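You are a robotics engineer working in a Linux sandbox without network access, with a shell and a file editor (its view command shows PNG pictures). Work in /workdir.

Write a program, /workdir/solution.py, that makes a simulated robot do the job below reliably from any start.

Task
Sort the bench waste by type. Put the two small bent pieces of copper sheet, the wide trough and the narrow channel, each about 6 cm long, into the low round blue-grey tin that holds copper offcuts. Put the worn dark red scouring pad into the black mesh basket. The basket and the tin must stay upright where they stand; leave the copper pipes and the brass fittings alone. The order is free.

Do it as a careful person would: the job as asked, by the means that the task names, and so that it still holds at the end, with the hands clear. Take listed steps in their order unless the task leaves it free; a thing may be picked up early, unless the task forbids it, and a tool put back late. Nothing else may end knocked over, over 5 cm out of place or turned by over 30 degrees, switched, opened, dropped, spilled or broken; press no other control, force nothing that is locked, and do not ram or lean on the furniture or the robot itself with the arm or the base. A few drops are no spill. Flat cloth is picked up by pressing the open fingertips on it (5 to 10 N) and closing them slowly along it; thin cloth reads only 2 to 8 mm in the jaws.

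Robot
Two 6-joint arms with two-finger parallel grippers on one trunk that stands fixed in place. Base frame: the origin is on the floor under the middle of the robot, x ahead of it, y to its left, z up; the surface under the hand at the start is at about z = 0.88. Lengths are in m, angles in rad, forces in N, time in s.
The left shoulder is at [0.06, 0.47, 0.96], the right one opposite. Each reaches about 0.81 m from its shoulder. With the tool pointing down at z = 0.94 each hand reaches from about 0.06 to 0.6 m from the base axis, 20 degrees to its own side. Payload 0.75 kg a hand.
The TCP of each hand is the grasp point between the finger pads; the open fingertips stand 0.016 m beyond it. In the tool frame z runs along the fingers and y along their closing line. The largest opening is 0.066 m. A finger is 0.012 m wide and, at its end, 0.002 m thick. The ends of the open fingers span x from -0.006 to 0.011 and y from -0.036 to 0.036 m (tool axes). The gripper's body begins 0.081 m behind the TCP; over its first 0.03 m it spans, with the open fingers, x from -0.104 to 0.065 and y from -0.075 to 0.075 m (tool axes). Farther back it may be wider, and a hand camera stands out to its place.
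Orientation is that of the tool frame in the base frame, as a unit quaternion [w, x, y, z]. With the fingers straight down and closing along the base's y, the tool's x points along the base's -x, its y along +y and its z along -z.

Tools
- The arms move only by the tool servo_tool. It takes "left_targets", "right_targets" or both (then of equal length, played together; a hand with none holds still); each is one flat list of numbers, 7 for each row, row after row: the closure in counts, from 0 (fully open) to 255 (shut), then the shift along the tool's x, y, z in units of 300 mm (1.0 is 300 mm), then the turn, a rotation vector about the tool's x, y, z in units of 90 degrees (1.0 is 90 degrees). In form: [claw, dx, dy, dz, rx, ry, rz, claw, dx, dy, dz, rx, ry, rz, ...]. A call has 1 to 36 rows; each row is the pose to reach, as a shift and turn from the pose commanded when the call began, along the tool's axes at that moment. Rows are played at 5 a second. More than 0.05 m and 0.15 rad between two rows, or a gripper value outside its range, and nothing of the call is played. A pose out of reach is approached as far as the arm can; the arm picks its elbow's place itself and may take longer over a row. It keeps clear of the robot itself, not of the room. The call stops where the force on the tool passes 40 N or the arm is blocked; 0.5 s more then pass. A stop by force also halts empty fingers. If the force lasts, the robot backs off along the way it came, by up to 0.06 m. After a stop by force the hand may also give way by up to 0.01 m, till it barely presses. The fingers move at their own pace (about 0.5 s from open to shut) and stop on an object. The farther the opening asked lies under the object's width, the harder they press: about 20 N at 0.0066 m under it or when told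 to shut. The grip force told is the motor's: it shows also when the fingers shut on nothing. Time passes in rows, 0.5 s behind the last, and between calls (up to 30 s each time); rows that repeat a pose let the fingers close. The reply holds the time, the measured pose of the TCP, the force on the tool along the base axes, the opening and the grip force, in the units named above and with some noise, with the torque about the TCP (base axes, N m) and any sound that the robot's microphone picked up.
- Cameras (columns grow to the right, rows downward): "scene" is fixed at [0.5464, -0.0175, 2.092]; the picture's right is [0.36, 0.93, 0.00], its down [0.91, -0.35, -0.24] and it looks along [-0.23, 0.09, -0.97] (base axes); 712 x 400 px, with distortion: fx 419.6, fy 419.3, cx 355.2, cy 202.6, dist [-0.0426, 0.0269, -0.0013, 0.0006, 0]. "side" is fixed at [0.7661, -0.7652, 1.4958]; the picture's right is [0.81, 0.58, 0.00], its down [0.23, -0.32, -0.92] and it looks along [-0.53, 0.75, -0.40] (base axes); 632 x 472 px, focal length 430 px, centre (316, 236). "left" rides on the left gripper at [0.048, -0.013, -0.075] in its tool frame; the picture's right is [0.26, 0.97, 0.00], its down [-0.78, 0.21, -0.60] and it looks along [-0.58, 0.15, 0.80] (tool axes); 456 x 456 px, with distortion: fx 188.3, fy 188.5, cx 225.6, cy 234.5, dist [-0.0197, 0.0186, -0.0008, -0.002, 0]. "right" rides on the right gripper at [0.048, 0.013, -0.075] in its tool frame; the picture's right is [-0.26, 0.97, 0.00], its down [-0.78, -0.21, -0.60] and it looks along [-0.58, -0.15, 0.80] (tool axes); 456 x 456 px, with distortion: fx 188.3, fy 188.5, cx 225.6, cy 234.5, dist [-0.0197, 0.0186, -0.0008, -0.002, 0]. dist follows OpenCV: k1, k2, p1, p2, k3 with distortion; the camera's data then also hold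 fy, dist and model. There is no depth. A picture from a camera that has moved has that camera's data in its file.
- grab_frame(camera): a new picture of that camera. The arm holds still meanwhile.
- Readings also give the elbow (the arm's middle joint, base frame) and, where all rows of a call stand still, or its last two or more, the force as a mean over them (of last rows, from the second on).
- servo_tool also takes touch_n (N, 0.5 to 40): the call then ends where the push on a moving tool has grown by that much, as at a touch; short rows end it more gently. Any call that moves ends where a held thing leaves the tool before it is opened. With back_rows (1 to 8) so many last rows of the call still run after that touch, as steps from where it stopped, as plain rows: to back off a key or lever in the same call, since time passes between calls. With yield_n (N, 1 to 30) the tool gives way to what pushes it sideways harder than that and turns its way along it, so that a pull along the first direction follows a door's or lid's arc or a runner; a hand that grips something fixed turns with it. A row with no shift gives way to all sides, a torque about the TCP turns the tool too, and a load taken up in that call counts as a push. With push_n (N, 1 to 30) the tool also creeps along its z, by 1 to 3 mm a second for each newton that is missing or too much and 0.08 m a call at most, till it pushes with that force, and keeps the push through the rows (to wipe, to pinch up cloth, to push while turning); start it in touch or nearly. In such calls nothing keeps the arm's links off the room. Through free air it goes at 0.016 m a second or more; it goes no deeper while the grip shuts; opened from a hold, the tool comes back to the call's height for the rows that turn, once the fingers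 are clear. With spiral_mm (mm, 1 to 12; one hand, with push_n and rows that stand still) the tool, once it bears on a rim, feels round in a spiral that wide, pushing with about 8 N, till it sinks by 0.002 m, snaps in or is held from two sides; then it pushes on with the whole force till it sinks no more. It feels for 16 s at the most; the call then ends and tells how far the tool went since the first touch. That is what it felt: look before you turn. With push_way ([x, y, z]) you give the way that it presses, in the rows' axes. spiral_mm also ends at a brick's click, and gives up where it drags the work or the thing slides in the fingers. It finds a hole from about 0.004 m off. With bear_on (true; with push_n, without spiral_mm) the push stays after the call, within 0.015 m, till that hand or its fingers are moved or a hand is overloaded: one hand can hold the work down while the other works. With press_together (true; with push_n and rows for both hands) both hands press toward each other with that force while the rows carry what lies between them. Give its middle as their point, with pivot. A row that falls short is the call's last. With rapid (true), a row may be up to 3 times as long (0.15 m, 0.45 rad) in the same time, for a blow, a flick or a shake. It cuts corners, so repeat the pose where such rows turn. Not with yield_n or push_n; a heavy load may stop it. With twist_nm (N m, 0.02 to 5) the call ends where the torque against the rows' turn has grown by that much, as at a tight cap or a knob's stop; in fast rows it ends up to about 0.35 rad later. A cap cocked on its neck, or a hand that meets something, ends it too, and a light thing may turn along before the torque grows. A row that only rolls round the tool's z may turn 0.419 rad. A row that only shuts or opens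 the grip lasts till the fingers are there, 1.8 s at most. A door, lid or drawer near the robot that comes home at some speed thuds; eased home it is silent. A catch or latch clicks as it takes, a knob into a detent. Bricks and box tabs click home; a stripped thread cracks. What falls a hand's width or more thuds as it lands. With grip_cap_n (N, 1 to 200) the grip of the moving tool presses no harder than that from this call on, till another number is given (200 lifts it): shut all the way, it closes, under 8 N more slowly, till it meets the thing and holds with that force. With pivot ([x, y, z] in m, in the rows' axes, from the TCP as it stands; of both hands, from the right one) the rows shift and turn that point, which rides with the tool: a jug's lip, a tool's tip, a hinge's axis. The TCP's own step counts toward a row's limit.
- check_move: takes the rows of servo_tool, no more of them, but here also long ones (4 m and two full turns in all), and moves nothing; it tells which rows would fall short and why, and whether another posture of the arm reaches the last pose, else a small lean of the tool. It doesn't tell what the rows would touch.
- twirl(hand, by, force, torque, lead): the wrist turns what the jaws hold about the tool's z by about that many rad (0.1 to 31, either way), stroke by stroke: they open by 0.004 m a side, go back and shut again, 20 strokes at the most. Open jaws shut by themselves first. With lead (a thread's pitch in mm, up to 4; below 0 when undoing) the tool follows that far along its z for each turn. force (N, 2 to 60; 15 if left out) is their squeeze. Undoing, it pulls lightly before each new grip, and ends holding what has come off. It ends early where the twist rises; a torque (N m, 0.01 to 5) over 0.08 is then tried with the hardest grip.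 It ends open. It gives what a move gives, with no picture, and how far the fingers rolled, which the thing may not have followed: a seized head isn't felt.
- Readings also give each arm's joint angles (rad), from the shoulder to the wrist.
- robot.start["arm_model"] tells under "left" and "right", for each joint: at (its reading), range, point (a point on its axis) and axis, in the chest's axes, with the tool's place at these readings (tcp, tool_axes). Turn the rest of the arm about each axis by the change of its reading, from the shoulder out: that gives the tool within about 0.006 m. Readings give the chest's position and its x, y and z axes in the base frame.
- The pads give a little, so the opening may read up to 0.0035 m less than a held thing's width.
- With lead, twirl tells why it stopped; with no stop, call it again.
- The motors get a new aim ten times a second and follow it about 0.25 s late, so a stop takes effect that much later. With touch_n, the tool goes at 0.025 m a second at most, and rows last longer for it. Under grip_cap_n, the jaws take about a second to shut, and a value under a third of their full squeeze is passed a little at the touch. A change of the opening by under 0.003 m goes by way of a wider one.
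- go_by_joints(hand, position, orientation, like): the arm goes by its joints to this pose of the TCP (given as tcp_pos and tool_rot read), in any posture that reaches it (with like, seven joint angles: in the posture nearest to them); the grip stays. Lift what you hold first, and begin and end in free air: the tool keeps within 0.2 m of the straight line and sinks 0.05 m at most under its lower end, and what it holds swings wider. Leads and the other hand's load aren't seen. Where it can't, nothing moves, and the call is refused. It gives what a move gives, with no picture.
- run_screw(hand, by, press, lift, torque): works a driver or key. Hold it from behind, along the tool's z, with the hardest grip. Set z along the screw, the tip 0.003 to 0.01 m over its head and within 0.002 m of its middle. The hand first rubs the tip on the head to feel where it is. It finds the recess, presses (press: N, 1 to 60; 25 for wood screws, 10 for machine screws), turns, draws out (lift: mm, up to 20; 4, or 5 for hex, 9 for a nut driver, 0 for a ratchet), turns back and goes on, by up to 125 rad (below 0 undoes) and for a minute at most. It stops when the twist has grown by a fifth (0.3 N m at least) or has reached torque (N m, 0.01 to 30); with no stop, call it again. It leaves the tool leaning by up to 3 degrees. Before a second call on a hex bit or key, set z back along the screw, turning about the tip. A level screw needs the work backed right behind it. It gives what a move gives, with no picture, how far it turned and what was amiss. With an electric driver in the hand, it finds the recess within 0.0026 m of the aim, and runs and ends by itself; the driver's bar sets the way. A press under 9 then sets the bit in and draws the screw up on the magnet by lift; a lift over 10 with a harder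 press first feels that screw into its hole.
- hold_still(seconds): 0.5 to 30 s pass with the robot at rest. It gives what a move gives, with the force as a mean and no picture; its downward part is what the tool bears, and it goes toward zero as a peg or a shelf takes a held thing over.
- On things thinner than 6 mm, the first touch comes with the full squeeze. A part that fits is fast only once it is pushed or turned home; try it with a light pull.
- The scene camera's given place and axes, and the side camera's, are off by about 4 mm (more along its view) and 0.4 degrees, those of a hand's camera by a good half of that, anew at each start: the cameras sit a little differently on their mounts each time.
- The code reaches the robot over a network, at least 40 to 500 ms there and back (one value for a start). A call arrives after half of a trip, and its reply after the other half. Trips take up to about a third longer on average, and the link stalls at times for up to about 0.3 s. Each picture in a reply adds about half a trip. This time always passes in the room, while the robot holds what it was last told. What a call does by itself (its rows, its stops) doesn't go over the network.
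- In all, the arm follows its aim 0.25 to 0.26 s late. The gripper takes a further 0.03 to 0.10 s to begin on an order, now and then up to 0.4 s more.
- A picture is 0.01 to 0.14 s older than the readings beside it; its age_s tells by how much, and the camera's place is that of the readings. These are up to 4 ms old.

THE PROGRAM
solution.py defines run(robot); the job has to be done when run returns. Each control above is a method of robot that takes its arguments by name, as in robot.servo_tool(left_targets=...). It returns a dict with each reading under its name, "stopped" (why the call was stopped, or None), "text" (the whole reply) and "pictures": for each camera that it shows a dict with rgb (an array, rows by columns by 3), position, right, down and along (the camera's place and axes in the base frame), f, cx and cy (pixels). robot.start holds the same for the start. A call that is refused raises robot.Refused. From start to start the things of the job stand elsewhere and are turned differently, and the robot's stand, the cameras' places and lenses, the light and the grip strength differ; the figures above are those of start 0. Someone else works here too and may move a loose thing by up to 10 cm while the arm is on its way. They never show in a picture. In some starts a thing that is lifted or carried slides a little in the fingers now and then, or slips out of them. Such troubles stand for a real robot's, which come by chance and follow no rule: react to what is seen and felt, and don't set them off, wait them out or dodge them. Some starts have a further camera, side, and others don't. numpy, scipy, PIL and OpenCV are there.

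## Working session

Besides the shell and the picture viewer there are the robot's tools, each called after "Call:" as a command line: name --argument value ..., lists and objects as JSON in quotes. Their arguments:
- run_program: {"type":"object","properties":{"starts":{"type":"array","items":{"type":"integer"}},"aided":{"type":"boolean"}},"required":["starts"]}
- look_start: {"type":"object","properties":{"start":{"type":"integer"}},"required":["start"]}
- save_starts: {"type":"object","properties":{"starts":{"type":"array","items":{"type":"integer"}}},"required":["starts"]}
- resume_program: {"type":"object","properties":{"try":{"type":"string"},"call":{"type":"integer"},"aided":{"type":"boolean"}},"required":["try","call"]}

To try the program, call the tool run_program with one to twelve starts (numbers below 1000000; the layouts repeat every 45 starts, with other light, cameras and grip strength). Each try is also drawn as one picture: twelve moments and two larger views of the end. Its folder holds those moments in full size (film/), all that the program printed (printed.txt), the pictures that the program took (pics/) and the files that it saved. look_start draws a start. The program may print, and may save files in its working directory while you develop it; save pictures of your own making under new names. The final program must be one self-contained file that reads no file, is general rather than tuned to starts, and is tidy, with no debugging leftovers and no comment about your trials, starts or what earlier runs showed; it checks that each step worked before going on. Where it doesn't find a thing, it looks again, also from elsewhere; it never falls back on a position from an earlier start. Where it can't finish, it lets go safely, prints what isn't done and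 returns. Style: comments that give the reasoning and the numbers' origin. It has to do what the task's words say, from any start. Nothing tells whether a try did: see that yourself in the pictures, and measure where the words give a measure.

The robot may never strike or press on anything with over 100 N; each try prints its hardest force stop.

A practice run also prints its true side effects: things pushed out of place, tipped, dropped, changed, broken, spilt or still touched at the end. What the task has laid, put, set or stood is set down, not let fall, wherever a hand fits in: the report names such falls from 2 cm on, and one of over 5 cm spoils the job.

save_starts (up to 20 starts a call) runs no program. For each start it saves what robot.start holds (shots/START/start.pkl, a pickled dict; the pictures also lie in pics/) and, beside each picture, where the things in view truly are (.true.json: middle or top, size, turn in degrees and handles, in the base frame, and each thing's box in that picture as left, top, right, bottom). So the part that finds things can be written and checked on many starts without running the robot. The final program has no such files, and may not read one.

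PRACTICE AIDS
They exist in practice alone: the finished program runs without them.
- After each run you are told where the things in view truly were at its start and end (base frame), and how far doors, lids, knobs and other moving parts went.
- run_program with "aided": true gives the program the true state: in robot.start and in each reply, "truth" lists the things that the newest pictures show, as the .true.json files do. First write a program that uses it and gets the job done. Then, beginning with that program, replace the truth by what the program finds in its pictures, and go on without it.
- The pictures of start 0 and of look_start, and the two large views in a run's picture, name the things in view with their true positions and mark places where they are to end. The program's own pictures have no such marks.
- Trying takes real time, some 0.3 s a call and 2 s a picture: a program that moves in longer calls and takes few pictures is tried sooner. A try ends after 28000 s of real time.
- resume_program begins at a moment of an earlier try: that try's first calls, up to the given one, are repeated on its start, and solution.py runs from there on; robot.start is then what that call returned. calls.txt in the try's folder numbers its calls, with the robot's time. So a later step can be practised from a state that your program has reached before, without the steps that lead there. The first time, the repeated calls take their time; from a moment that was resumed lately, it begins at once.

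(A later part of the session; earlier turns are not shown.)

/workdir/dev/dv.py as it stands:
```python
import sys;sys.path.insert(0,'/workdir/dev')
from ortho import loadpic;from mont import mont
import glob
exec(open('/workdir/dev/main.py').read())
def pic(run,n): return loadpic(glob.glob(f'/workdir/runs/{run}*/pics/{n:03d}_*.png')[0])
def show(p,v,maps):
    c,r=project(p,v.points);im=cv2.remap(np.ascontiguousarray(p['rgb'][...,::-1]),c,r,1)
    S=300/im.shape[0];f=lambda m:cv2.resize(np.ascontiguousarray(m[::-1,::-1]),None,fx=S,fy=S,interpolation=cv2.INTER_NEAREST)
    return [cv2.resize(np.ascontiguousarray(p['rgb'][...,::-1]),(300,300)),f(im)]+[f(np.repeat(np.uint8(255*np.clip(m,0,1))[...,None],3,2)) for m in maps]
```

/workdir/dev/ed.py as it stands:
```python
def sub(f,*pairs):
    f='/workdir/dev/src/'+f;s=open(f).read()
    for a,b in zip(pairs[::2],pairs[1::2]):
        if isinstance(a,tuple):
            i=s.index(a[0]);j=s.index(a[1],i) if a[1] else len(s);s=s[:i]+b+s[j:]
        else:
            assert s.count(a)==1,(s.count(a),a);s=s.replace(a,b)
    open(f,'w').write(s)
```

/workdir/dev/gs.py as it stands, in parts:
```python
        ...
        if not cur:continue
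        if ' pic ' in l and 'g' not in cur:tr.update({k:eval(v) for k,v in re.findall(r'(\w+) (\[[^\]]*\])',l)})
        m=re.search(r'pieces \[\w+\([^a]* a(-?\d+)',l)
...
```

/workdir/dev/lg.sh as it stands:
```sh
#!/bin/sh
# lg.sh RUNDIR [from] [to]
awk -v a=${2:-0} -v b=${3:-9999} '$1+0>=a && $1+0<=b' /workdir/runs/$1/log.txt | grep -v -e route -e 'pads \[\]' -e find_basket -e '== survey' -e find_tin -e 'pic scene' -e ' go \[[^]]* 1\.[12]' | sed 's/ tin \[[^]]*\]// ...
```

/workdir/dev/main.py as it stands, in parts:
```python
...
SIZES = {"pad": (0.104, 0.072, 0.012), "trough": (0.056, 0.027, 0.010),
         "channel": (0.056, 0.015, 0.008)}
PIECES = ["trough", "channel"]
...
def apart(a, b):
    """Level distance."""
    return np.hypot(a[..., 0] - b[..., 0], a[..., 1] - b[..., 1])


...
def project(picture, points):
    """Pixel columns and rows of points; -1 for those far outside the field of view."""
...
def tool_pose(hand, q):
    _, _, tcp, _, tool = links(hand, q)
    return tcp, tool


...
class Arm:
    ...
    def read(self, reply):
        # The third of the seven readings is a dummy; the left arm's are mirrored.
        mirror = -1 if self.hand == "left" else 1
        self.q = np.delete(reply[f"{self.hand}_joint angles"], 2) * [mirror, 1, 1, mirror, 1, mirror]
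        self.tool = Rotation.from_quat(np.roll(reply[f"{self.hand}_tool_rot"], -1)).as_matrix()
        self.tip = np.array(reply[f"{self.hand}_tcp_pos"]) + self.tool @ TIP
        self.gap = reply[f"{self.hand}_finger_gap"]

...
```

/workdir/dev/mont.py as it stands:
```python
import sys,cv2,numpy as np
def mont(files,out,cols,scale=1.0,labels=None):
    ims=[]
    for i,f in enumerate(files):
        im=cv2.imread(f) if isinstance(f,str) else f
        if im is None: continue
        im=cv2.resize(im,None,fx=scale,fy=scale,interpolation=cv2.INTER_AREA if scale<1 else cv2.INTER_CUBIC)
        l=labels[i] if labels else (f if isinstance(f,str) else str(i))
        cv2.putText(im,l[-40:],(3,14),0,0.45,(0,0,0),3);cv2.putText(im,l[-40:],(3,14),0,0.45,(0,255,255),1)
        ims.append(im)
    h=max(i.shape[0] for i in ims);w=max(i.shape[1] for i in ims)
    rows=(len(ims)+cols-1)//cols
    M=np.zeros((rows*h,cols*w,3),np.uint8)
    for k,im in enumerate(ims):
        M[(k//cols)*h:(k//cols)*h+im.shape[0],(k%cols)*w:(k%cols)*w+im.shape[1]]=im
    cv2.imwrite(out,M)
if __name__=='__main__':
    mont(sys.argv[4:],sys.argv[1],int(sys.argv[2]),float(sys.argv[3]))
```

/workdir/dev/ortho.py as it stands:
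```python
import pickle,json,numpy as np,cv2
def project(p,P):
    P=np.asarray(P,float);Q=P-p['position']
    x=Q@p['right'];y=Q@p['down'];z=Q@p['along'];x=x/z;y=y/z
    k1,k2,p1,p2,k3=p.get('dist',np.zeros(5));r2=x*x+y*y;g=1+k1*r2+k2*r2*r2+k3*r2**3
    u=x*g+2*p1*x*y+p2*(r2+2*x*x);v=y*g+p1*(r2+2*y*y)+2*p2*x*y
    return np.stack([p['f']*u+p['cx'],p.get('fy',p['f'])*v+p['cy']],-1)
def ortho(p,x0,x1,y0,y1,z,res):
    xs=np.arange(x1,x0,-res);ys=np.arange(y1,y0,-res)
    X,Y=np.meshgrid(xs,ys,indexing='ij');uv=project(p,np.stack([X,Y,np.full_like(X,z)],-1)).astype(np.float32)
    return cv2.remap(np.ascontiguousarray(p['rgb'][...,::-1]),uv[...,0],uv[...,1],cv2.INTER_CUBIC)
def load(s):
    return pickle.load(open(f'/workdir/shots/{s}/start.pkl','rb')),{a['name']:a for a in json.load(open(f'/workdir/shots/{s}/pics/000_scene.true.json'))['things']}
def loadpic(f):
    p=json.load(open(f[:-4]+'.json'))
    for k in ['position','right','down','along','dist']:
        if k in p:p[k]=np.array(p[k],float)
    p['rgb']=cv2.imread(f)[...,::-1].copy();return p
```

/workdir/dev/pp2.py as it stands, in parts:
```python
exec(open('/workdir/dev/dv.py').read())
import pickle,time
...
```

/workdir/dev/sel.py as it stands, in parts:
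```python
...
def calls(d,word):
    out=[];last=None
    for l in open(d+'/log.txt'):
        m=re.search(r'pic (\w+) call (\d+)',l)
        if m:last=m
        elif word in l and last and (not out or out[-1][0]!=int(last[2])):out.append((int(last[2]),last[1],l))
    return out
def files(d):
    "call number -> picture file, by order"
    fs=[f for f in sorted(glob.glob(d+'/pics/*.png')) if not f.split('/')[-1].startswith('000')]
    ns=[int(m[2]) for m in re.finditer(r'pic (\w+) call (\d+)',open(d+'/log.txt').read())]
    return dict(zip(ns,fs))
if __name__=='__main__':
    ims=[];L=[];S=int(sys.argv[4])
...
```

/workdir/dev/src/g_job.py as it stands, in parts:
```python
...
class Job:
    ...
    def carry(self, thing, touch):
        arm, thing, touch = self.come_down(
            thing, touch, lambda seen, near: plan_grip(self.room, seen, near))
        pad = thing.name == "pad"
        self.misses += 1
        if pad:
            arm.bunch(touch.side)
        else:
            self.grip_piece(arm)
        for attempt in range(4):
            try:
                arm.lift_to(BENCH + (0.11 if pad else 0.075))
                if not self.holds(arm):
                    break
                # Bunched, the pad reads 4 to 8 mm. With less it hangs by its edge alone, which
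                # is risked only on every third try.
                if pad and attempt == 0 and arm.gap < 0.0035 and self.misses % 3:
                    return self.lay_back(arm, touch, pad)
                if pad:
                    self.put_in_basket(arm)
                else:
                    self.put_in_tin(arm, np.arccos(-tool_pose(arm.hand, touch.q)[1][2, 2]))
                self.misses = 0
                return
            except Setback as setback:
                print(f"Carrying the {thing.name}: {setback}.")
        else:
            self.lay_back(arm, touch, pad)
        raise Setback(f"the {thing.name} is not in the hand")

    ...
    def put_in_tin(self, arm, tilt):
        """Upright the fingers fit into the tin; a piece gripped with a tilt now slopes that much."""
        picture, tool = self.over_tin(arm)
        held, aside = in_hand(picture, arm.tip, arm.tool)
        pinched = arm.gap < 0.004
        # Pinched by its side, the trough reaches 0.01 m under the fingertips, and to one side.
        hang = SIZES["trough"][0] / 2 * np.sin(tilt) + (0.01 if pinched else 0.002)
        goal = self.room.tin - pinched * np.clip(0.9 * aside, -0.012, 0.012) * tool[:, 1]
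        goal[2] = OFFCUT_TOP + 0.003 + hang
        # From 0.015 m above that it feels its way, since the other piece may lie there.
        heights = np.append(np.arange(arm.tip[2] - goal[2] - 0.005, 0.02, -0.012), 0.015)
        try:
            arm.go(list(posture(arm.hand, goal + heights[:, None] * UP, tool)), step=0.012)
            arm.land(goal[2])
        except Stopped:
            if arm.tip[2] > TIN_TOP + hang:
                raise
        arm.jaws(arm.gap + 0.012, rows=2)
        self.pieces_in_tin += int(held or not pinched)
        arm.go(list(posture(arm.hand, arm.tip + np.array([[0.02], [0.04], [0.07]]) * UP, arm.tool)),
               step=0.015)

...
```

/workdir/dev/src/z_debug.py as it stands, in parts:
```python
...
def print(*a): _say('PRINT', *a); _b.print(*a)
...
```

Call:
run_program --starts '[26,29,30,31,32,33,34]' --aided true

```text
start 26: the program ran to its end; ended at 163 s after 89 calls; force stops 0; side effects: none; picture: runs/030_start26/film.png
truly, at the start (base frame, m): copper trough middle [0.484, 0.014, 0.884], turned 34.0 degrees; scrap tin middle [0.362, -0.259, 0.903], turned -94.0 degrees; copper channel middle [0.502, -0.082, 0.884], turned 143.0 degrees; scouring pad middle [0.358, 0.03, 0.886]; waste paper basket middle [0.402, 0.277, 1.025], turned -17.0 degrees; wire brush middle [0.26, 0.62, 0.9], turned -88.0 degrees; pipe offcut middle [0.346, -0.258, 0.887], turned -94.0 degrees; pipe offcut middle [0.362, -0.259, 0.887], turned -94.0 degrees; copper boiler plate middle [0.499, 0.56, 0.883], turned -90.0 degrees; pipe offcut middle [0.379, -0.261, 0.887], turned -94.0 degrees; steel parts tray middle [0.54, -0.56, 0.891], turned 0.0 degrees; pen middle [0.3, -0.78, 0.885], turned -85.0 degrees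; union nut on the bent pipe middle [0.525, -0.264, 0.885], turned -90.0 degrees; index card middle [0.385, -0.765, 0.88], turned -87.0 degrees; timer dial middle [0.621, 0.586, 0.918], turned to 0.0 degrees (shut 0.0, open 120.0); union nut on the gauge pipe middle [0.483, -0.206, 0.886], turned -89.0 degrees
truly, at the end (base frame, m): copper trough middle [0.355, -0.274, 0.916], turned -13.0 degrees; scrap tin middle [0.362, -0.259, 0.903], turned -94.0 degrees; copper channel middle [0.356, -0.256, 0.893], turned 180.0 degrees; scouring pad middle [0.35, 0.296, 0.89]; waste paper basket middle [0.402, 0.277, 1.025], turned -17.0 degrees; wire brush middle [0.26, 0.62, 0.9], turned -88.0 degrees; pen middle [0.3, -0.78, 0.885], turned -85.0 degrees; copper boiler plate middle [0.499, 0.56, 0.883], turned -90.0 degrees; index card middle [0.385, -0.765, 0.88], turned -87.0 degrees; pump lever middle [0.584, -0.78, 1.033], turned to -0.0 degrees (shut 0.0, open 30.0); steel parts tray middle [0.54, -0.56, 0.891], turned 0.0 degrees; steel cab side middle [0.497, 0.73, 0.881], turned -90.0 degrees
truly, parts that move: timer dial turns from 0 (shut) to 120 (open) degrees: 0 at the start, 0 to 0 on the way, 0 at the end; pump lever turns from 0 (shut) to 30 (open) degrees: -0 at the start, -0 to -0 on the way, -0 at the end; valve adjuster turns from -180 (shut) to 180 (open) degrees: 0 at the start, 0 to 0 on the way, -0 at the end; valve adjuster turns from -180 (shut) to 180 (open) degrees: 0 at the start, 0 to 0 on the way, 0 at the end; valve adjuster turns from -180 (shut) to 180 (open) degrees: -0 at the start, -0 to -0 on the way, -0 at the end; start button slides from 0 (shut) to 3 (open) mm: -0 at the start, -0 to -0 on the way, -0 at the end; valve lever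 turns from 0 (shut) to 60 (open) degrees: -0 at the start, -0 to -0 on the way, -0 at the end
All sorted.

start 29: the program ran to its end; ended at 228 s after 111 calls; force stops 0; side effects: none; picture: runs/030_start29/film.png
truly, at the start (base frame, m): copper trough middle [0.538, 0.018, 0.884], turned 11.0 degrees; scrap tin middle [0.304, -0.227, 0.903], turned -82.0 degrees; copper channel middle [0.533, -0.074, 0.884], turned 53.0 degrees; scouring pad middle [0.278, -0.02, 0.886]; waste paper basket middle [0.434, 0.291, 1.025], turned -76.0 degrees; wire brush middle [0.26, 0.62, 0.9], turned -88.0 degrees; copper boiler plate middle [0.499, 0.56, 0.883], turned -90.0 degrees; pipe offcut middle [0.288, -0.23, 0.887], turned -82.0 degrees; pipe offcut middle [0.305, -0.227, 0.887], turned -82.0 degrees; pipe offcut middle [0.321, -0.225, 0.887], turned -82.0 degrees; steel parts tray middle [0.54, -0.56, 0.891], turned 0.0 degrees; union nut on the bent pipe middle [0.525, -0.264, 0.885], turned -90.0 degrees; pen middle [0.3, -0.78, 0.885], turned -85.0 degrees; index card middle [0.385, -0.765, 0.88], turned -87.0 degrees; timer dial middle [0.621, 0.586, 0.918], turned to 0.0 degrees (shut 0.0, open 120.0); union nut on the gauge pipe middle [0.483, -0.206, 0.886], turned -89.0 degrees
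truly, at the end (base frame, m): copper trough middle [0.301, -0.231, 0.893], turned -15.0 degrees; scrap tin middle [0.304, -0.227, 0.903], turned -82.0 degrees; copper channel middle [0.306, -0.234, 0.895], turned 34.0 degrees; scouring pad middle [0.451, 0.286, 0.89]; waste paper basket middle [0.493, 0.278, 1.025], turned -75.0 degrees; wire brush middle [0.26, 0.62, 0.9], turned -88.0 degrees; pen middle [0.3, -0.78, 0.885], turned -85.0 degrees; copper boiler plate middle [0.499, 0.56, 0.883], turned -90.0 degrees; index card middle [0.385, -0.765, 0.88], turned -87.0 degrees; pump lever middle [0.584, -0.78, 1.033], turned to -0.0 degrees (shut 0.0, open 30.0); steel parts tray middle [0.54, -0.56, 0.891], turned 0.0 degrees; steel cab side middle [0.497, 0.73, 0.881], turned -90.0 degrees
truly, parts that move: timer dial turns from 0 (shut) to 120 (open) degrees: 0 at the start, 0 to 0 on the way, 0 at the end; pump lever turns from 0 (shut) to 30 (open) degrees: -0 at the start, -0 to -0 on the way, -0 at the end; valve adjuster turns from -180 (shut) to 180 (open) degrees: 0 at the start, 0 to 0 on the way, -0 at the end; bath lid turns from 0 (shut) to 105 (open) degrees: -0 at the start, -0 to -0 on the way, -0 at the end; valve adjuster turns from -180 (shut) to 180 (open) degrees: 0 at the start, 0 to 0 on the way, 0 at the end; valve adjuster turns from -180 (shut) to 180 (open) degrees: -0 at the start, -0 to -0 on the way, -0 at the end; valve spindle slides from 0 (shut) to 2 (open) mm: -0 at the start, -0 to -0 on the way, -0 at the end
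Looking again: the basket has been moved.
Looking again: the trough is not in the hand.
All sorted.

start 30: the program ran to its end; ended at 143 s after 94 calls; force stops 0; side effects: none; picture: runs/030_start30/film.png
truly, at the start (base frame, m): copper trough middle [0.549, -0.136, 0.884], turned -104.0 degrees; scrap tin middle [0.431, -0.302, 0.903], turned -93.0 degrees; copper channel middle [0.55, -0.202, 0.884], turned -167.0 degrees; scouring pad middle [0.405, -0.173, 0.886]; waste paper basket middle [0.426, 0.092, 1.025], turned -144.0 degrees; wire brush middle [0.31, 0.47, 0.9], turned -88.0 degrees; pipe offcut middle [0.415, -0.302, 0.887], turned -93.0 degrees; pipe offcut middle [0.431, -0.302, 0.887], turned -93.0 degrees; pipe offcut middle [0.448, -0.303, 0.887], turned -93.0 degrees; copper boiler plate middle [0.549, 0.41, 0.883], turned -90.0 degrees; steel cab side middle [0.547, 0.58, 0.881], turned -90.0 degrees; union nut on the bent pipe middle [0.575, -0.414, 0.885], turned -90.0 degrees; vice jaw middle [0.264, 0.8, 0.948], slid to 0.0 (shut 0.0, open 0.08); pressure gauge middle [0.602, -0.367, 0.89], turned -89.0 degrees; thick copper pipe middle [0.594, -0.345, 0.887], turned -90.0 degrees; bent copper pipe middle [0.61, -0.433, 0.887], turned -90.0 degrees
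truly, at the end (base frame, m): copper trough middle [0.426, -0.301, 0.894], turned -73.0 degrees; scrap tin middle [0.431, -0.302, 0.903], turned -93.0 degrees; copper channel middle [0.43, -0.319, 0.891], turned 162.0 degrees; scouring pad middle [0.408, 0.13, 0.89]; waste paper basket middle [0.426, 0.092, 1.025], turned -144.0 degrees; vice jaw middle [0.264, 0.8, 0.948], slid to 0.0 (shut 0.0, open 0.08); wire brush middle [0.31, 0.47, 0.9], turned -88.0 degrees; vice screw bar middle [0.185, 0.8, 0.926], turned to 0.0 degrees (shut 0.0, open 200.0)
truly, parts that move: vice jaw slides from 0 (shut) to 80 (open) mm: 0 at the start, 0 to 0 on the way, 0 at the end; vice screw bar turns from 0 (shut) to 200 (open) degrees: 0 at the start, 0 to 0 on the way, 0 at the end; valve adjuster turns from -180 (shut) to 180 (open) degrees: -0 at the start, -0 to -0 on the way, -0 at the end; timer dial turns from 0 (shut) to 120 (open) degrees: 0 at the start, 0 to 0 on the way, 0 at the end; bath lid turns from 0 (shut) to 105 (open) degrees: -0 at the start, -0 to -0 on the way, -0 at the end; start button slides from 0 (shut) to 3 (open) mm: -0 at the start, -0 to -0 on the way, -0 at the end; valve lever turns from 0 (shut) to 60 (open) degrees: -0 at the start, -0 to -0 on the way, -0 at the end; valve adjuster turns from -180 (shut) to 180 (open) degrees: 0 at the start, 0 to 0 on the way, 0 at the end
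All sorted.

start 31: the program ran to its end; ended at 210 s after 131 calls; force stops 0; side effects: none; picture: runs/030_start31/film.png
truly, at the start (base frame, m): copper trough middle [0.483, -0.122, 0.884], turned -56.0 degrees; scrap tin middle [0.305, -0.398, 0.903], turned -139.0 degrees; copper channel middle [0.565, -0.177, 0.884], turned 7.0 degrees; scouring pad middle [0.361, -0.211, 0.886]; waste paper basket middle [0.397, 0.181, 1.025], turned 82.0 degrees; wire brush middle [0.26, 0.52, 0.9], turned -88.0 degrees; pipe offcut middle [0.316, -0.411, 0.887], turned -139.0 degrees; pipe offcut middle [0.305, -0.399, 0.887], turned -139.0 degrees; pipe offcut middle [0.294, -0.386, 0.887], turned -139.0 degrees; copper boiler plate middle [0.499, 0.46, 0.883], turned -90.0 degrees; union nut on the bent pipe middle [0.525, -0.364, 0.885], turned -90.0 degrees; steel cab side middle [0.497, 0.63, 0.881], turned -90.0 degrees; pressure gauge middle [0.552, -0.317, 0.89], turned -89.0 degrees; bent copper pipe middle [0.56, -0.383, 0.887], turned -90.0 degrees; thick copper pipe middle [0.544, -0.295, 0.887], turned -90.0 degrees; timer dial middle [0.621, 0.486, 0.918], turned to 0.0 degrees (shut 0.0, open 120.0)
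truly, at the end (base frame, m): copper trough middle [0.3, -0.402, 0.894], turned -39.0 degrees; scrap tin middle [0.303, -0.4, 0.903], turned -140.0 degrees; copper channel middle [0.312, -0.418, 0.894], turned 50.0 degrees; scouring pad middle [0.383, 0.195, 0.89]; waste paper basket middle [0.397, 0.181, 1.025], turned 82.0 degrees; wire brush middle [0.26, 0.52, 0.9], turned -88.0 degrees; steel cab side middle [0.497, 0.63, 0.881], turned -90.0 degrees; copper boiler plate middle [0.499, 0.46, 0.883], turned -90.0 degrees
truly, parts that move: timer dial turns from 0 (shut) to 120 (open) degrees: 0 at the start, 0 to 0 on the way, 0 at the end; vice jaw slides from 0 (shut) to 80 (open) mm: 0 at the start, 0 to 0 on the way, 0 at the end; bath lid turns from 0 (shut) to 105 (open) degrees: -0 at the start, -0 to -0 on the way, -0 at the end; start button slides from 0 (shut) to 3 (open) mm: -0 at the start, -0 to -0 on the way, -0 at the end; valve adjuster turns from -180 (shut) to 180 (open) degrees: 0 at the start, 0 to 0 on the way, -0 at the end; valve lever turns from 0 (shut) to 60 (open) degrees: -0 at the start, -0 to -0 on the way, -0 at the end; valve adjuster turns from -180 (shut) to 180 (open) degrees: 0 at the start, 0 to 0 on the way, 0 at the end; valve adjuster turns from -180 (shut) to 180 (open) degrees: -0 at the start, -0 to -0 on the way, -0 at the end
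Looking again: the channel is not in the hand.
All sorted.

start 32: the program ran to its end; ended at 142 s after 84 calls; force stops 0; side effects: none; picture: runs/030_start32/film.png
truly, at the start (base frame, m): copper trough middle [0.591, -0.07, 0.884], turned 21.0 degrees; scrap tin middle [0.379, -0.279, 0.903], turned -79.0 degrees; copper channel middle [0.52, -0.12, 0.884], turned -90.0 degrees; scouring pad middle [0.428, -0.091, 0.886]; waste paper basket middle [0.427, 0.158, 1.025], turned 169.0 degrees; wire brush middle [0.31, 0.57, 0.9], turned -88.0 degrees; pipe offcut middle [0.363, -0.283, 0.887], turned -79.0 degrees; pipe offcut middle [0.38, -0.279, 0.887], turned -79.0 degrees; pipe offcut middle [0.396, -0.276, 0.887], turned -79.0 degrees; copper boiler plate middle [0.549, 0.51, 0.883], turned -90.0 degrees; union nut on the bent pipe middle [0.575, -0.314, 0.885], turned -90.0 degrees; union nut on the gauge pipe middle [0.533, -0.256, 0.886], turned -89.0 degrees; steel parts tray middle [0.59, -0.61, 0.891], turned 0.0 degrees; steel cab side middle [0.547, 0.68, 0.881], turned -90.0 degrees; pressure gauge middle [0.602, -0.267, 0.89], turned -89.0 degrees; bent copper pipe middle [0.61, -0.333, 0.887], turned -90.0 degrees
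truly, at the end (base frame, m): copper trough middle [0.382, -0.275, 0.893], turned -6.0 degrees; scrap tin middle [0.379, -0.279, 0.903], turned -79.0 degrees; copper channel middle [0.38, -0.288, 0.895], turned -123.0 degrees; scouring pad middle [0.394, 0.189, 0.89]; waste paper basket middle [0.427, 0.158, 1.025], turned 169.0 degrees; wire brush middle [0.31, 0.57, 0.9], turned -88.0 degrees; vice jaw middle [0.264, 0.9, 0.948], slid to 0.0 (shut 0.0, open 0.08); pen middle [0.35, -0.83, 0.885], turned -85.0 degrees; copper boiler plate middle [0.549, 0.51, 0.883], turned -90.0 degrees
truly, parts that move: vice jaw slides from 0 (shut) to 80 (open) mm: 0 at the start, 0 to 0 on the way, 0 at the end; valve adjuster turns from -180 (shut) to 180 (open) degrees: 0 at the start, 0 to 0 on the way, -0 at the end; valve adjuster turns from -180 (shut) to 180 (open) degrees: 0 at the start, 0 to 0 on the way, 0 at the end; valve adjuster turns from -180 (shut) to 180 (open) degrees: -0 at the start, -0 to -0 on the way, -0 at the end; valve spindle slides from 0 (shut) to 2 (open) mm: -0 at the start, -0 to -0 on the way, -0 at the end; valve lever turns from 0 (shut) to 60 (open) degrees: -0 at the start, -0 to -0 on the way, -0 at the end
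All sorted.

start 33: the program ran to its end; ended at 181 s after 106 calls; force stops 0; side effects: none; picture: runs/030_start33/film.png
truly, at the start (base frame, m): copper trough middle [0.531, -0.001, 0.884], turned -92.0 degrees; scrap tin middle [0.323, -0.295, 0.903], turned -180.0 degrees; copper channel middle [0.539, -0.076, 0.884], turned -151.0 degrees; scouring pad middle [0.332, 0.011, 0.886]; waste paper basket middle [0.425, 0.247, 1.025], turned 86.0 degrees; wire brush middle [0.26, 0.62, 0.9], turned -88.0 degrees; pipe offcut middle [0.323, -0.313, 0.887], turned -180.0 degrees; pipe offcut middle [0.323, -0.296, 0.887], turned -180.0 degrees; pipe offcut middle [0.323, -0.279, 0.887], turned -180.0 degrees; copper boiler plate middle [0.499, 0.56, 0.883], turned -90.0 degrees; steel parts tray middle [0.54, -0.56, 0.891], turned 0.0 degrees; pen middle [0.3, -0.78, 0.885], turned -85.0 degrees; union nut on the bent pipe middle [0.525, -0.264, 0.885], turned -90.0 degrees; index card middle [0.385, -0.765, 0.88], turned -87.0 degrees; timer dial middle [0.621, 0.586, 0.918], turned to 0.0 degrees (shut 0.0, open 120.0); union nut on the gauge pipe middle [0.483, -0.206, 0.886], turned -89.0 degrees
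truly, at the end (base frame, m): copper trough middle [0.321, -0.287, 0.888], turned -45.0 degrees; scrap tin middle [0.323, -0.295, 0.903], turned -180.0 degrees; copper channel middle [0.316, -0.298, 0.889], turned -164.0 degrees; scouring pad middle [0.384, 0.269, 0.89]; waste paper basket middle [0.425, 0.247, 1.025], turned 85.0 degrees; wire brush middle [0.26, 0.62, 0.9], turned -88.0 degrees; pen middle [0.3, -0.78, 0.885], turned -85.0 degrees; copper boiler plate middle [0.499, 0.56, 0.883], turned -90.0 degrees; index card middle [0.385, -0.765, 0.88], turned -87.0 degrees; pump lever middle [0.584, -0.78, 1.033], turned to -0.0 degrees (shut 0.0, open 30.0); steel cab side middle [0.497, 0.73, 0.881], turned -90.0 degrees; pipe offcut middle [0.326, -0.321, 0.887], turned 169.0 degrees; steel parts tray middle [0.54, -0.56, 0.891], turned 0.0 degrees; pipe offcut middle [0.328, -0.311, 0.887], turned 165.0 degrees
truly, parts that move: timer dial turns from 0 (shut) to 120 (open) degrees: 0 at the start, 0 to 0 on the way, 0 at the end; pump lever turns from 0 (shut) to 30 (open) degrees: -0 at the start, -0 to -0 on the way, -0 at the end; valve adjuster turns from -180 (shut) to 180 (open) degrees: 0 at the start, 0 to 0 on the way, -0 at the end; valve adjuster turns from -180 (shut) to 180 (open) degrees: 0 at the start, 0 to 0 on the way, 0 at the end; valve adjuster turns from -180 (shut) to 180 (open) degrees: -0 at the start, -0 to -0 on the way, -0 at the end
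Looking again: stopped in row 4 (right hand): the held thing left the tool; the commanded pose is now the measured one.
All sorted.

start 34: the program ran to its end; ended at 197 s after 123 calls; force stops 0; side effects: none; picture: runs/030_start34/film.png
truly, at the start (base frame, m): copper trough middle [0.555, -0.015, 0.884], turned -87.0 degrees; scrap tin middle [0.366, -0.294, 0.903], turned 141.0 degrees; copper channel middle [0.48, -0.013, 0.884], turned -113.0 degrees; scouring pad middle [0.368, -0.035, 0.886]; waste paper basket middle [0.393, 0.251, 1.025], turned -155.0 degrees; wire brush middle [0.26, 0.62, 0.9], turned -88.0 degrees; pipe offcut middle [0.355, -0.307, 0.887], turned 141.0 degrees; pipe offcut middle [0.365, -0.294, 0.887], turned 141.0 degrees; pipe offcut middle [0.376, -0.281, 0.887], turned 141.0 degrees; copper boiler plate middle [0.499, 0.56, 0.883], turned -90.0 degrees; steel parts tray middle [0.54, -0.56, 0.891], turned 0.0 degrees; pen middle [0.3, -0.78, 0.885], turned -85.0 degrees; union nut on the bent pipe middle [0.525, -0.264, 0.885], turned -90.0 degrees; index card middle [0.385, -0.765, 0.88], turned -87.0 degrees; timer dial middle [0.621, 0.586, 0.918], turned to 0.0 degrees (shut 0.0, open 120.0); steel cab side middle [0.497, 0.73, 0.881], turned -90.0 degrees
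truly, at the end (base frame, m): copper trough middle [0.369, -0.283, 0.888], turned -84.0 degrees; scrap tin middle [0.366, -0.294, 0.903], turned 141.0 degrees; copper channel middle [0.361, -0.301, 0.895], turned -143.0 degrees; scouring pad middle [0.37, 0.279, 0.89]; waste paper basket middle [0.393, 0.251, 1.025], turned -155.0 degrees; wire brush middle [0.26, 0.62, 0.9], turned -88.0 degrees; pen middle [0.3, -0.78, 0.885], turned -85.0 degrees; copper boiler plate middle [0.499, 0.56, 0.883], turned -90.0 degrees; index card middle [0.385, -0.765, 0.88], turned -87.0 degrees; pump lever middle [0.584, -0.78, 1.033], turned to -0.0 degrees (shut 0.0, open 30.0); steel parts tray middle [0.54, -0.56, 0.891], turned 0.0 degrees; steel cab side middle [0.497, 0.73, 0.881], turned -90.0 degrees
truly, parts that move: timer dial turns from 0 (shut) to 120 (open) degrees: 0 at the start, 0 to 0 on the way, 0 at the end; pump lever turns from 0 (shut) to 30 (open) degrees: -0 at the start, -0 to -0 on the way, -0 at the end; bath lid turns from 0 (shut) to 105 (open) degrees: -0 at the start, -0 to -0 on the way, -0 at the end; start button slides from 0 (shut) to 3 (open) mm: -0 at the start, -0 to -0 on the way, -0 at the end; valve adjuster turns from -180 (shut) to 180 (open) degrees: 0 at the start, 0 to 0 on the way, -0 at the end; valve adjuster turns from -180 (shut) to 180 (open) degrees: 0 at the start, 0 to 0 on the way, 0 at the end; valve adjuster turns from -180 (shut) to 180 (open) degrees: -0 at the start, -0 to -0 on the way, -0 at the end
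All sorted.
```

```bash
cd /workdir; sh dev/lg.sh 030_start26 | sed -n '/== carry/,$p' | grep -A12 '== put_in_tin' | cut -c1-125; echo; sh dev/lg.sh 030_start33 | grep -B9 -A3 'row 4 (' | cut -c1-125 | head -16;  python3 dev/gs.py ch 030;  python3 dev/gs.py tr 030; ls runs/030_start26/film
```

```text
100.4 == put_in_tin
103.4 r go [ 0.369 -0.259 0.971] err [-1. -1. 1.] F [12. 9. 2.] g 0.0151 
103.4 pic right call 53 trough [0.484, 0.014, 0.884] channel [0.367, -0.261, 0.973]
103.4 tin_below [[ 0.361 -0.256 0.88 ], 0.895] 
103.4 in_hand [True, 0.001] 
106.1 r go [ 0.361 -0.254 0.927] err [ 0. 1. -1.] F [3. 1. 7.] g 0.0151 
109.1 r land [ 0.36 -0.255 0.913] low 0.913 926.6 922.1 917.9 913.3 F [ 0. -1. 4.]
111.7 r jaws [ 0.36 -0.255 0.913] F [ 0. 0. -1.] g 0.0268 0.0
114.0 r go [ 0.36 -0.255 0.985] err [ 0. -0. 2.] F [-2. -1. -8.] g 0.0268 
117.5 pieces [trough(0.4775 0.0150 a90 s0.84), channel(0.4550 0.0325 a10 s0.11)] 
117.5 plan_grip Touch(right c0.07 tilt37 hd80 d0.548 gap0.054) 
117.5 == carry trough(0.4775 0.0150 a90 s0.84) Touch(right c0.07 tilt37 hd80 d0.548 gap0.054)
126.0 r go [ 0.483 -0.011 0.968] err [ 6. 1. -2.] F [-17. -16. -4.] g 0.0537 
--
142.8 == put_in_tin
146.9 r go [ 0.361 -0.244 0.967] err [-0. -0. -3.] F [12. 10. 2.] g 0.0002 
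146.9 pic right call 80 trough [0.366, -0.262, 0.973] channel [0.356, -0.256, 0.894]
146.9 tin_below [[ 0.361 -0.256 0.88 ], 0.925] 
146.9 in_hand [True, -0.011] 
149.2 r go [ 0.353 -0.252 0.938] err [ 1. -0. -0.] F [3. 2. 7.] g 0.0002 
153.2 r land [ 0.35 -0.253 0.92 ] low 0.923 938.2 934.1 928.2 925.5 919.7 F [-6. -5. -2.]
155.2 r jaws [ 0.35 -0.253 0.92 ] F [1. 1. 2.] g 0.0121 0.0
157.4 r go [ 0.349 -0.254 0.991] err [-1. -0. 1.] F [ -1. -1. -10.] g 0.0121 
162.0 pieces [channel(0.3525 -0.3075 a80 s0.26), trough(0.6600 -0.1225 a170 s0.01)] 
162.0 PRINT All sorted.
162.0 real 252 cpu 11

 84.2 pieces [trough(0.5280 -0.0055 a155 s0.93), channel(0.5505 0.0080 a75 s0.14)] 
 84.2 plan_slide Touch(right c0.31 tilt43 hd20 d0.555 gap0.003 by [-0.1 -0.075]) 1.2s
 87.4 r go [0.545 0.003 0.915] err [-0. -3. -5.] F [-1. -2. 4.] g 0.0451 
 87.4 pic right call 45 trough [0.531, -0.001, 0.884] channel [0.539, -0.076, 0.884]
 87.4 pieces [trough(0.5310 -0.0115 a155 s0.81), trough(0.5250 -0.0325 a65 s0.20)] 
 87.4 plan_slide Touch(right c0.31 tilt43 hd19 d0.552 gap0.003 by [-0.1 -0.075]) 1.3s
 90.7 r go [ 0.547 -0.003 0.893] err [ 0. -1. -4.] F [-12. -16. 2.] g 0.0041 
 94.6 r land [ 0.547 -0.003 0.887] low 0.872 892.9 892.3 888.1 887.5 887.4 887.4 F [4. 4. 5.]
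100.0 r go [ 0.45 -0.065 0.883] err [ 5. 11. -3.] F [10. 13. 9.] g 0.0039 press
101.4 STOP call 53 stopped in row 4 (right hand): the held thing left the tool
101.4 r go [ 0.448 -0.066 0.9 ] err [ -5. -6. -50.] F [-4. -7. 2.] g 0.0024 
101.4 PRINT Looking again: stopped in row 4 (right hand): the held thing left the tool
102.6 r go [ 0.45 -0.065 0.949] err [-0. -2. -2.] F [ 6. 6. -6.] g 0.0024 
109.6 pieces [trough(0.4575 -0.0625 a20 s0.90), channel(0.5350 -0.0750 a40 s0.84)] 
109.6 plan_grip Touch(right c0.01 tilt12 hd20 d0.550 gap0.051) 
030s26     77 ch tilt 37 hd -20 skew   0 d0.549 lands [2]  off   2.2  -0.3  gap [15.1] ok
030s29    183 ch tilt 30 hd  65 skew   0 d0.541 lands [3]  off   7.2   1.1  gap [15.0] ok
030s30    108 ch tilt 12 hd  30 skew   0 d0.531 lands [-1]  off   1.1  -4.1  gap [14.8] ok
030s31    150 ch tilt 22 hd  20 skew  -5 d0.531 lands [1]  off   4.1 -12.1  gap [0.0] EMPTY
030s31    174 ch tilt 30 hd  50 skew   0 d0.520 lands [1]  off   3.6   0.4  gap [14.7] ok
030s32    104 ch tilt 30 hd-265 skew -10 d0.544 lands [2]  off   6.1   0.5  gap [15.0] ok
030s33    148 ch tilt 30 hd  45 skew   0 d0.536 lands [6]  off  11.3  -7.1  gap [15.1] ok
030s34    158 ch tilt 30 hd  80 skew   0 d0.544 lands [2]  off  -1.0  -0.2  gap [14.8] ok
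030s26    118 tr tilt 44 hd  85 skew -10 d0.545 lands [8]  off   9.6  -6.2  gap [0.3] LOST
030s29     97 tr tilt 44 hd  60 skew -20 d0.552 lands [4]  off   5.7   2.1  gap [0.4] EMPTY
030s29    134 tr tilt 44 hd  40 skew -15 d0.554 lands [6]  off   6.4  -0.1  gap [0.2] ok
030s30     74 tr tilt 30 hd -20 skew  20 d0.550 lands [7]  off  12.1  -4.1  gap [0.6] ok
030s31    106 tr tilt 12 hd   5 skew   0 d0.528 lands [0]  off   3.8  -2.3  gap [26.6, 34.4, 0.6] ok
030s32     67 tr tilt 50 hd  75 skew -20 d0.553 lands [4]  off   1.7  -2.6  gap [0.6] ok
030s33    110 tr tilt 12 hd  20 skew -10 d0.550 lands [3]  off  -1.6  -1.5  gap [4.1] ok
030s34    112 tr tilt 50 hd  -5 skew  15 d0.564 lands [4]  off   7.2  -2.4  gap [26.1, 33.8, 0.6] ok
00_0s.png
01_9s.png
02_23s.png
03_46s.png
04_56s.png
05_73s.png
06_84s.png
07_104s.png
08_118s.png
09_133s.png
10_151s.png
11_163s.png
```

```bash
cd /workdir; grep -n 'pic ' runs/030_start26/log.txt | tail -3 | cut -c1-60;  python3 - <<'E'
import sys;sys.path.insert(0,'/workdir/dev')
from sel import files
from ortho import loadpic
import cv2,numpy as np
exec(open('/workdir/dev/main.py').read())
F=files('/workdir/runs/030_start26');ks=sorted(F)
a=cv2.imread(F[80]);p=loadpic(F[ks[-1]]);c,r=project(p,np.array([0.362,-0.259,0.91]));c,r=int(c),int(r)
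b=cv2.resize(cv2.imread(F[ks[-1]])[r-30:r+30,c-30:c+30],(456,456),interpolation=cv2.INTER_CUBIC)
F2=files('/workdir/runs/029_start19')
cv2.imwrite('view/a.png',np.hstack([a,b,cv2.imread(F2[55])]))
E
```

```text
111:142.8   pic scene call 78 trough [0.502, 0.016, 0.96] ti
114:146.9   pic right call 80 trough [0.366, -0.262, 0.973] 
123:162.0   pic scene call 89 trough [0.355, -0.274, 0.916] 
```

View /workdir/view/a.png

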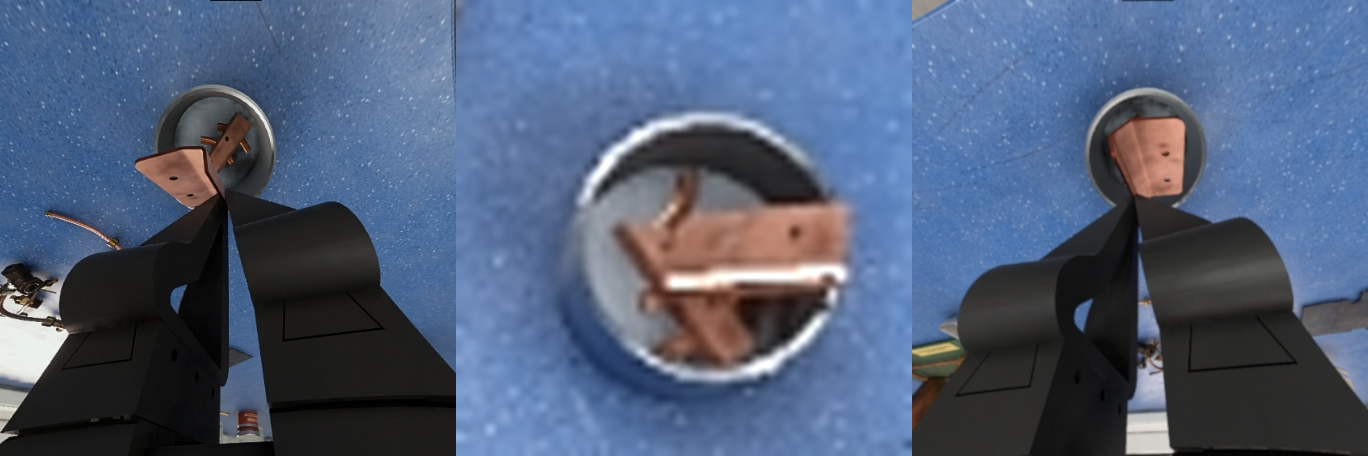

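```bash
cd /workdir/dev; cat > rel.py <<'E'
exec(open('/workdir/dev/dv.py').read())
import re,json
from sel import files
def events(pats):
  for d in sorted(sum([glob.glob('/workdir/runs/'+a+'*') for a in pats],[])):
    L=open(d+'/log.txt').read().split('\n');F=files(d);tilt=0
    for i,l in enumerate(L):
        m=re.search(r'plan_grip Touch\(right c\S+ tilt(\d+) hd\S+ d\S+ gap\S+ q\[([^\]]*)\]',l)
        if m:
            R=tool_pose('right',np.array(m[2].split(),float))[1];tilt=np.arcsin(-R[2,0])
        if 'tin_below' in l and 'in_hand' in L[i+1]:
            n=int(re.search(r'call (\d+)',L[i-1])[1]);tr={k:np.array(eval(v)) for k,v in re.findall(r'(\w+) (\[[^\]]*\])',L[i-1])}
            tip=np.array(re.search(r'go \[([^\]]*)\]',L[i-2])[1].split(),float);gap=float(re.search(r' g (\S+)',L[i-2])[1])
            held=[k for k in PIECES if k in tr and tr[k][2]>0.94]
            if not held:continue
            nxt=next((x for x in L[i:] if 'pic scene' in x and held[0] in x),None)
            if nxt is None:continue
            t2={k:np.array(eval(v)) for k,v in re.findall(r'(\w+) (\[[^\]]*\])',nxt)}
            p=loadpic(F[n]);C=np.array([p['right'],p['down'],p['along']]).T
            Ct=np.array([[-0.26,0.97,0],[-0.78,-0.21,-0.6],[-0.58,-0.15,0.8]]).T
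            R=C@np.linalg.inv(Ct)
            rel=next(x for x in L[i:] if 'r jaws' in x);rt=np.array(re.search(r'jaws \[([^\]]*)\]',rel)[1].split(),float)
            yield dict(tag=d.split('/')[-1].replace('_start','s')+':%d'%n,name=held[0],tilt=tilt,gap=gap,p=p,R=R,tip=tip,inhand=(tr[held[0]]-tip)@R,end=(t2[held[0]]-t2['tin'])@R,z=t2[held[0]][2],rt=rt,tin=t2['tin'],tin0=tr['tin'])
if __name__=='__main__':
  for e in sorted(events(sys.argv[1:]),key=lambda e:(e['name'],e['tilt'])):
    print('%-11s %s t%4.0f g%4.1f inhand %s end %s z%3.0f relz%3.0f tinmoved %.0f'%(e['tag'],e['name'][:2],np.degrees(e['tilt']),e['gap']*1000,(e['inhand']*1000).round().astype(int),(e['end'][:2]*1000).round().astype(int),e['z']*1000-880,e['rt'][2]*1000-880,1000*apart(e['tin'],e['tin0'])))
E
python3 rel.py 023 024 028 029 030
```

```text
024s17:188  ch t -35 g14.2 inhand [-9  1 -5] end [-5 -7] z 13 relz 31 tinmoved 0
024s21:104  ch t  -1 g14.4 inhand [-1  1 -3] end [-8 -4] z 14 relz 11 tinmoved 2
023s27:101  ch t  -0 g14.8 inhand [ 0  0 -2] end [ 5 -5] z 15 relz 20 tinmoved 0
029s15:99   ch t  -0 g15.2 inhand [ 1 -1 -1] end [10 -3] z 17 relz 13 tinmoved 0
023s18:155  ch t  -0 g14.4 inhand [ 4  3 -3] end [7 6] z 17 relz 17 tinmoved 1
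028s17:162  ch t   0 g14.3 inhand [ 4  0 -5] end [ 0 -5] z 14 relz 16 tinmoved 0
023s8:104   ch t   1 g14.1 inhand [ 3  4 -4] end [-1 -5] z 11 relz 11 tinmoved 2
030s30:85   ch t  12 g14.9 inhand [ 1  7 -3] end [  8 -15] z 11 relz 20 tinmoved 0
029s24:177  ch t  12 g15.3 inhand [ 3  0 -3] end [ 9 -4] z 22 relz 23 tinmoved 1
029s12:132  ch t  12 g14.4 inhand [-5  0  0] end [3 7] z 16 relz 19 tinmoved 4
023s20:79   ch t  22 g14.9 inhand [ 4 -3 -3] end [5 6] z 19 relz 25 tinmoved 0
029s16:89   ch t  23 g14.6 inhand [ 9  3 -6] end [9 1] z 20 relz 25 tinmoved 0
030s31:122  ch t  30 g13.9 inhand [ 6 -1 -5] end [  6 -19] z 14 relz 29 tinmoved 0
030s34:114  ch t  30 g14.8 inhand [-1  3 -1] end [8 1] z 15 relz 28 tinmoved 0
023s10:49   ch t  30 g14.5 inhand [ 7  4 -1] end [  6 -10] z 12 relz 31 tinmoved 0
030s32:76   ch t  30 g14.9 inhand [ 7  3 -2] end [ 7 -5] z 15 relz 30 tinmoved 0
028s28:192  ch t  30 g14.5 inhand [15 -5 -4] end [6 4] z 20 relz 30 tinmoved 0
029s23:120  ch t  30 g14.9 inhand [11 -1 -6] end [ 8 -1] z 15 relz 31 tinmoved 0
030s33:97   ch t  30 g15.1 inhand [ 9 -1 -7] end [7 1] z  9 relz 31 tinmoved 0
030s29:103  ch t  30 g14.9 inhand [ 7 -1 -4] end [ 3 -6] z 15 relz 28 tinmoved 0
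029s25:132  ch t  36 g14.6 inhand [11  0 -5] end [  7 -18] z 15 relz 33 tinmoved 0
024s22:163  ch t  37 g15.1 inhand [ 9  0 -5] end [ 5 -9] z 16 relz 34 tinmoved 0
024s7:180   ch t  37 g14.5 inhand [-1 -3  3] end [ 5 -2] z 15 relz 32 tinmoved 0
030s26:53   ch t  37 g15.1 inhand [ 2 -2 -2] end [6 4] z 14 relz 33 tinmoved 0
029s11:123  ch t  44 g14.5 inhand [10 -3 -5] end [13 16] z 15 relz 33 tinmoved 1
029s19:82   ch t  44 g14.7 inhand [ 6 -4 -5] end [4 7] z 16 relz 36 tinmoved 0
024s14:147  ch t  50 g15.1 inhand [ 5  3 -5] end [ 4 -6] z 15 relz 37 tinmoved 0
023s7:102   ch t  50 g12.1 inhand [ 20  -7 -14] end [17 -2] z 31 relz 35 tinmoved 0
028s28:160  tr t   0 g 0.4 inhand [11 10  2] end [3 0] z 14 relz 22 tinmoved 0
030s33:73   tr t  12 g 0.6 inhand [ -1 -14   1] end [-3 10] z 10 relz 31 tinmoved 0
023s8:64    tr t  12 g 0.0 inhand [ 2 -8  3] end [ 4 -4] z 14 relz 30 tinmoved 0
030s31:81   tr t  12 g 0.1 inhand [  5 -10   5] end [5 0] z 14 relz 28 tinmoved 3
023s27:77   tr t  21 g 0.2 inhand [-3 12  5] end [-5 -4] z 14 relz 33 tinmoved 0
029s15:67   tr t  22 g 0.3 inhand [ 2 12  4] end [3 0] z 14 relz 35 tinmoved 0
024s21:55   tr t  30 g 0.3 inhand [18 12 -5] end [  0 -10] z 14 relz 40 tinmoved 0
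030s30:60   tr t  30 g 0.6 inhand [ 8 -4  0] end [6 0] z 15 relz 38 tinmoved 0
023s7:57    tr t  37 g 0.6 inhand [  4 -13   2] end [7 4] z 14 relz 38 tinmoved 0
024s22:115  tr t  37 g 0.2 inhand [10 11  5] end [2 1] z 14 relz 40 tinmoved 0
028s17:121  tr t  37 g 0.2 inhand [15 -7 -3] end [ 2 -2] z 14 relz 40 tinmoved 0
023s20:53   tr t  37 g 0.4 inhand [  2 -15   4] end [ 3 -2] z 14 relz 41 tinmoved 0
029s24:71   tr t  37 g 0.9 inhand [ 4 11  4] end [4 8] z 14 relz 41 tinmoved 1
024s7:62    tr t  37 g 0.4 inhand [ -7 -12  10] end [-1  6] z 14 relz 38 tinmoved 0
029s16:64   tr t  37 g 0.4 inhand [  5 -12   6] end [ 2 -2] z 14 relz 38 tinmoved 0
030s26:80   tr t  44 g 0.2 inhand [ 14 -12  -6] end [16  0] z 36 relz 40 tinmoved 0
029s19:55   tr t  44 g 0.2 inhand [14  8  1] end [-1 -5] z  9 relz 72 tinmoved 1
023s10:83   tr t  44 g 0.4 inhand [  7 -10   3] end [5 4] z 16 relz 42 tinmoved 0
024s14:100  tr t  44 g 0.1 inhand [ 5 -7  9] end [-3  1] z 14 relz 42 tinmoved 0
023s18:76   tr t  44 g 0.4 inhand [16 11 -1] end [1 0] z  9 relz 43 tinmoved 1
029s12:99   tr t  44 g 0.1 inhand [ -8 -13  14] end [6 1] z 14 relz 42 tinmoved 0
029s11:86   tr t  44 g 0.2 inhand [ 9 10  2] end [5 2] z 13 relz 44 tinmoved 0
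030s29:80   tr t  45 g 0.2 inhand [ 13 -11  -1] end [ 7 -1] z 14 relz 39 tinmoved 0
030s34:87   tr t  50 g 0.6 inhand [-1 -7 10] end [1 1] z 14 relz 44 tinmoved 0
030s32:50   tr t  50 g 0.6 inhand [  9 -10   3] end [-6  2] z 13 relz 43 tinmoved 0
029s25:105  tr t  50 g 0.5 inhand [ 7 -7  2] end [-2 -2] z 14 relz 43 tinmoved 0
```

```bash
cd /workdir; for s in 29 31; do sh dev/lg.sh 030_start$s | grep -v plan_ | grep -B11 'not in the hand' | cut -c1-125; done; cd dev;  PYTHONPATH=. python3 - <<'E'
from ed import sub
sub('g_job.py','np.arccos(-tool_pose(arm.hand, touch.q)[1][2, 2]))','np.arcsin(-tool_pose(arm.hand, touch.q)[1][2, 0]))',
'''hang = SIZES["trough"][0] / 2 * np.sin(tilt) + (0.01 if pinched else 0.002)
        goal = self.room.tin - pinched * np.clip(0.9 * aside, -0.012, 0.012) * tool[:, 1]
''','''hang = SIZES["trough"][0] / 2 * abs(np.sin(tilt)) + (0.01 if pinched else 0.002)
        goal = self.room.tin - pinched * np.clip(0.9 * aside, -0.012, 0.012) * tool[:, 1]
        # A sloping piece settles toward its upper end, which is not to come to rest on the rim.
        goal -= 0.01 * np.sin(tilt) * tool[:, 0]
''')
E
sh build.sh
```

```text
106.2 pic right call 46 trough [0.538, 0.018, 0.884] channel [0.533, -0.074, 0.884]
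106.2 pieces [trough(0.5395 0.0160 a70 s0.90), channel(0.5545 -0.0065 a165 s0.19)] 
109.5 r go [0.544 0.024 0.919] err [-1. 0. -1.] F [4. 2. 7.] g 0.0541 
109.5 pic right call 48 trough [0.538, 0.018, 0.884] channel [0.533, -0.074, 0.884]
109.5 pieces [channel(0.5365 0.0160 a80 s0.88), trough(0.5200 0.0130 a155 s0.29)] 
112.6 r go [0.541 0.024 0.898] err [-0. 0. 1.] F [5. 4. 5.] g 0.0541 
120.0 r land [0.539 0.024 0.884] low 0.872 897.9 893.9 888.3 884.2 884.2 884.0 884.1 F [-12. -11. 2.]
122.9 r jaws [0.538 0.026 0.888] F [-1. -0. 6.] g 0.0004 32.2
124.9 r go [0.54 0.028 0.963] err [-1. -1. 7.] F [18. 16. 0.] g 0.0004 
124.9 pic right call 58 trough [0.551, 0.013, 0.958] channel [0.533, -0.074, 0.884]
124.9 in_hand [False, -0.018] 
124.9 PRINT Looking again: the trough is not in the hand.
155.6 pic right call 92 trough [0.298, -0.401, 0.894] channel [0.565, -0.177, 0.884]
155.6 pieces [channel(0.5720 -0.1760 a20 s0.77), trough(0.5555 -0.1655 a140 s0.24)] 
157.4 r go [ 0.578 -0.172 0.916] err [-1. 1. -1.] F [4. 2. 7.] g 0.0515 
157.4 pic right call 94 trough [0.298, -0.401, 0.894] channel [0.559, -0.153, 0.884]
157.4 pieces [channel(0.5615 -0.1655 a25 s0.90), trough(0.5630 -0.1475 a85 s0.26)] 
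159.7 r go [ 0.568 -0.163 0.893] err [-2. -1. -3.] F [-8. -6. 1.] g 0.0515 
164.9 r land [ 0.567 -0.163 0.881] low 0.870 892.6 890.4 884.8 881.4 880.5 880.6 880.5 F [-5. -3. 3.]
166.7 r jaws [ 0.565 -0.16 0.881] F [-9. -5. 1.] g 0.0 24.9
168.3 r go [ 0.57 -0.16 0.957] err [ 1. -3. 2.] F [ 4. 2. -6.] g 0.0 
168.3 pic right call 104 trough [0.298, -0.401, 0.894] channel [0.547, -0.107, 0.884]
168.3 in_hand [False, 0.005] 
168.3 PRINT Looking again: the channel is not in the hand.
1200 ../main.py
```

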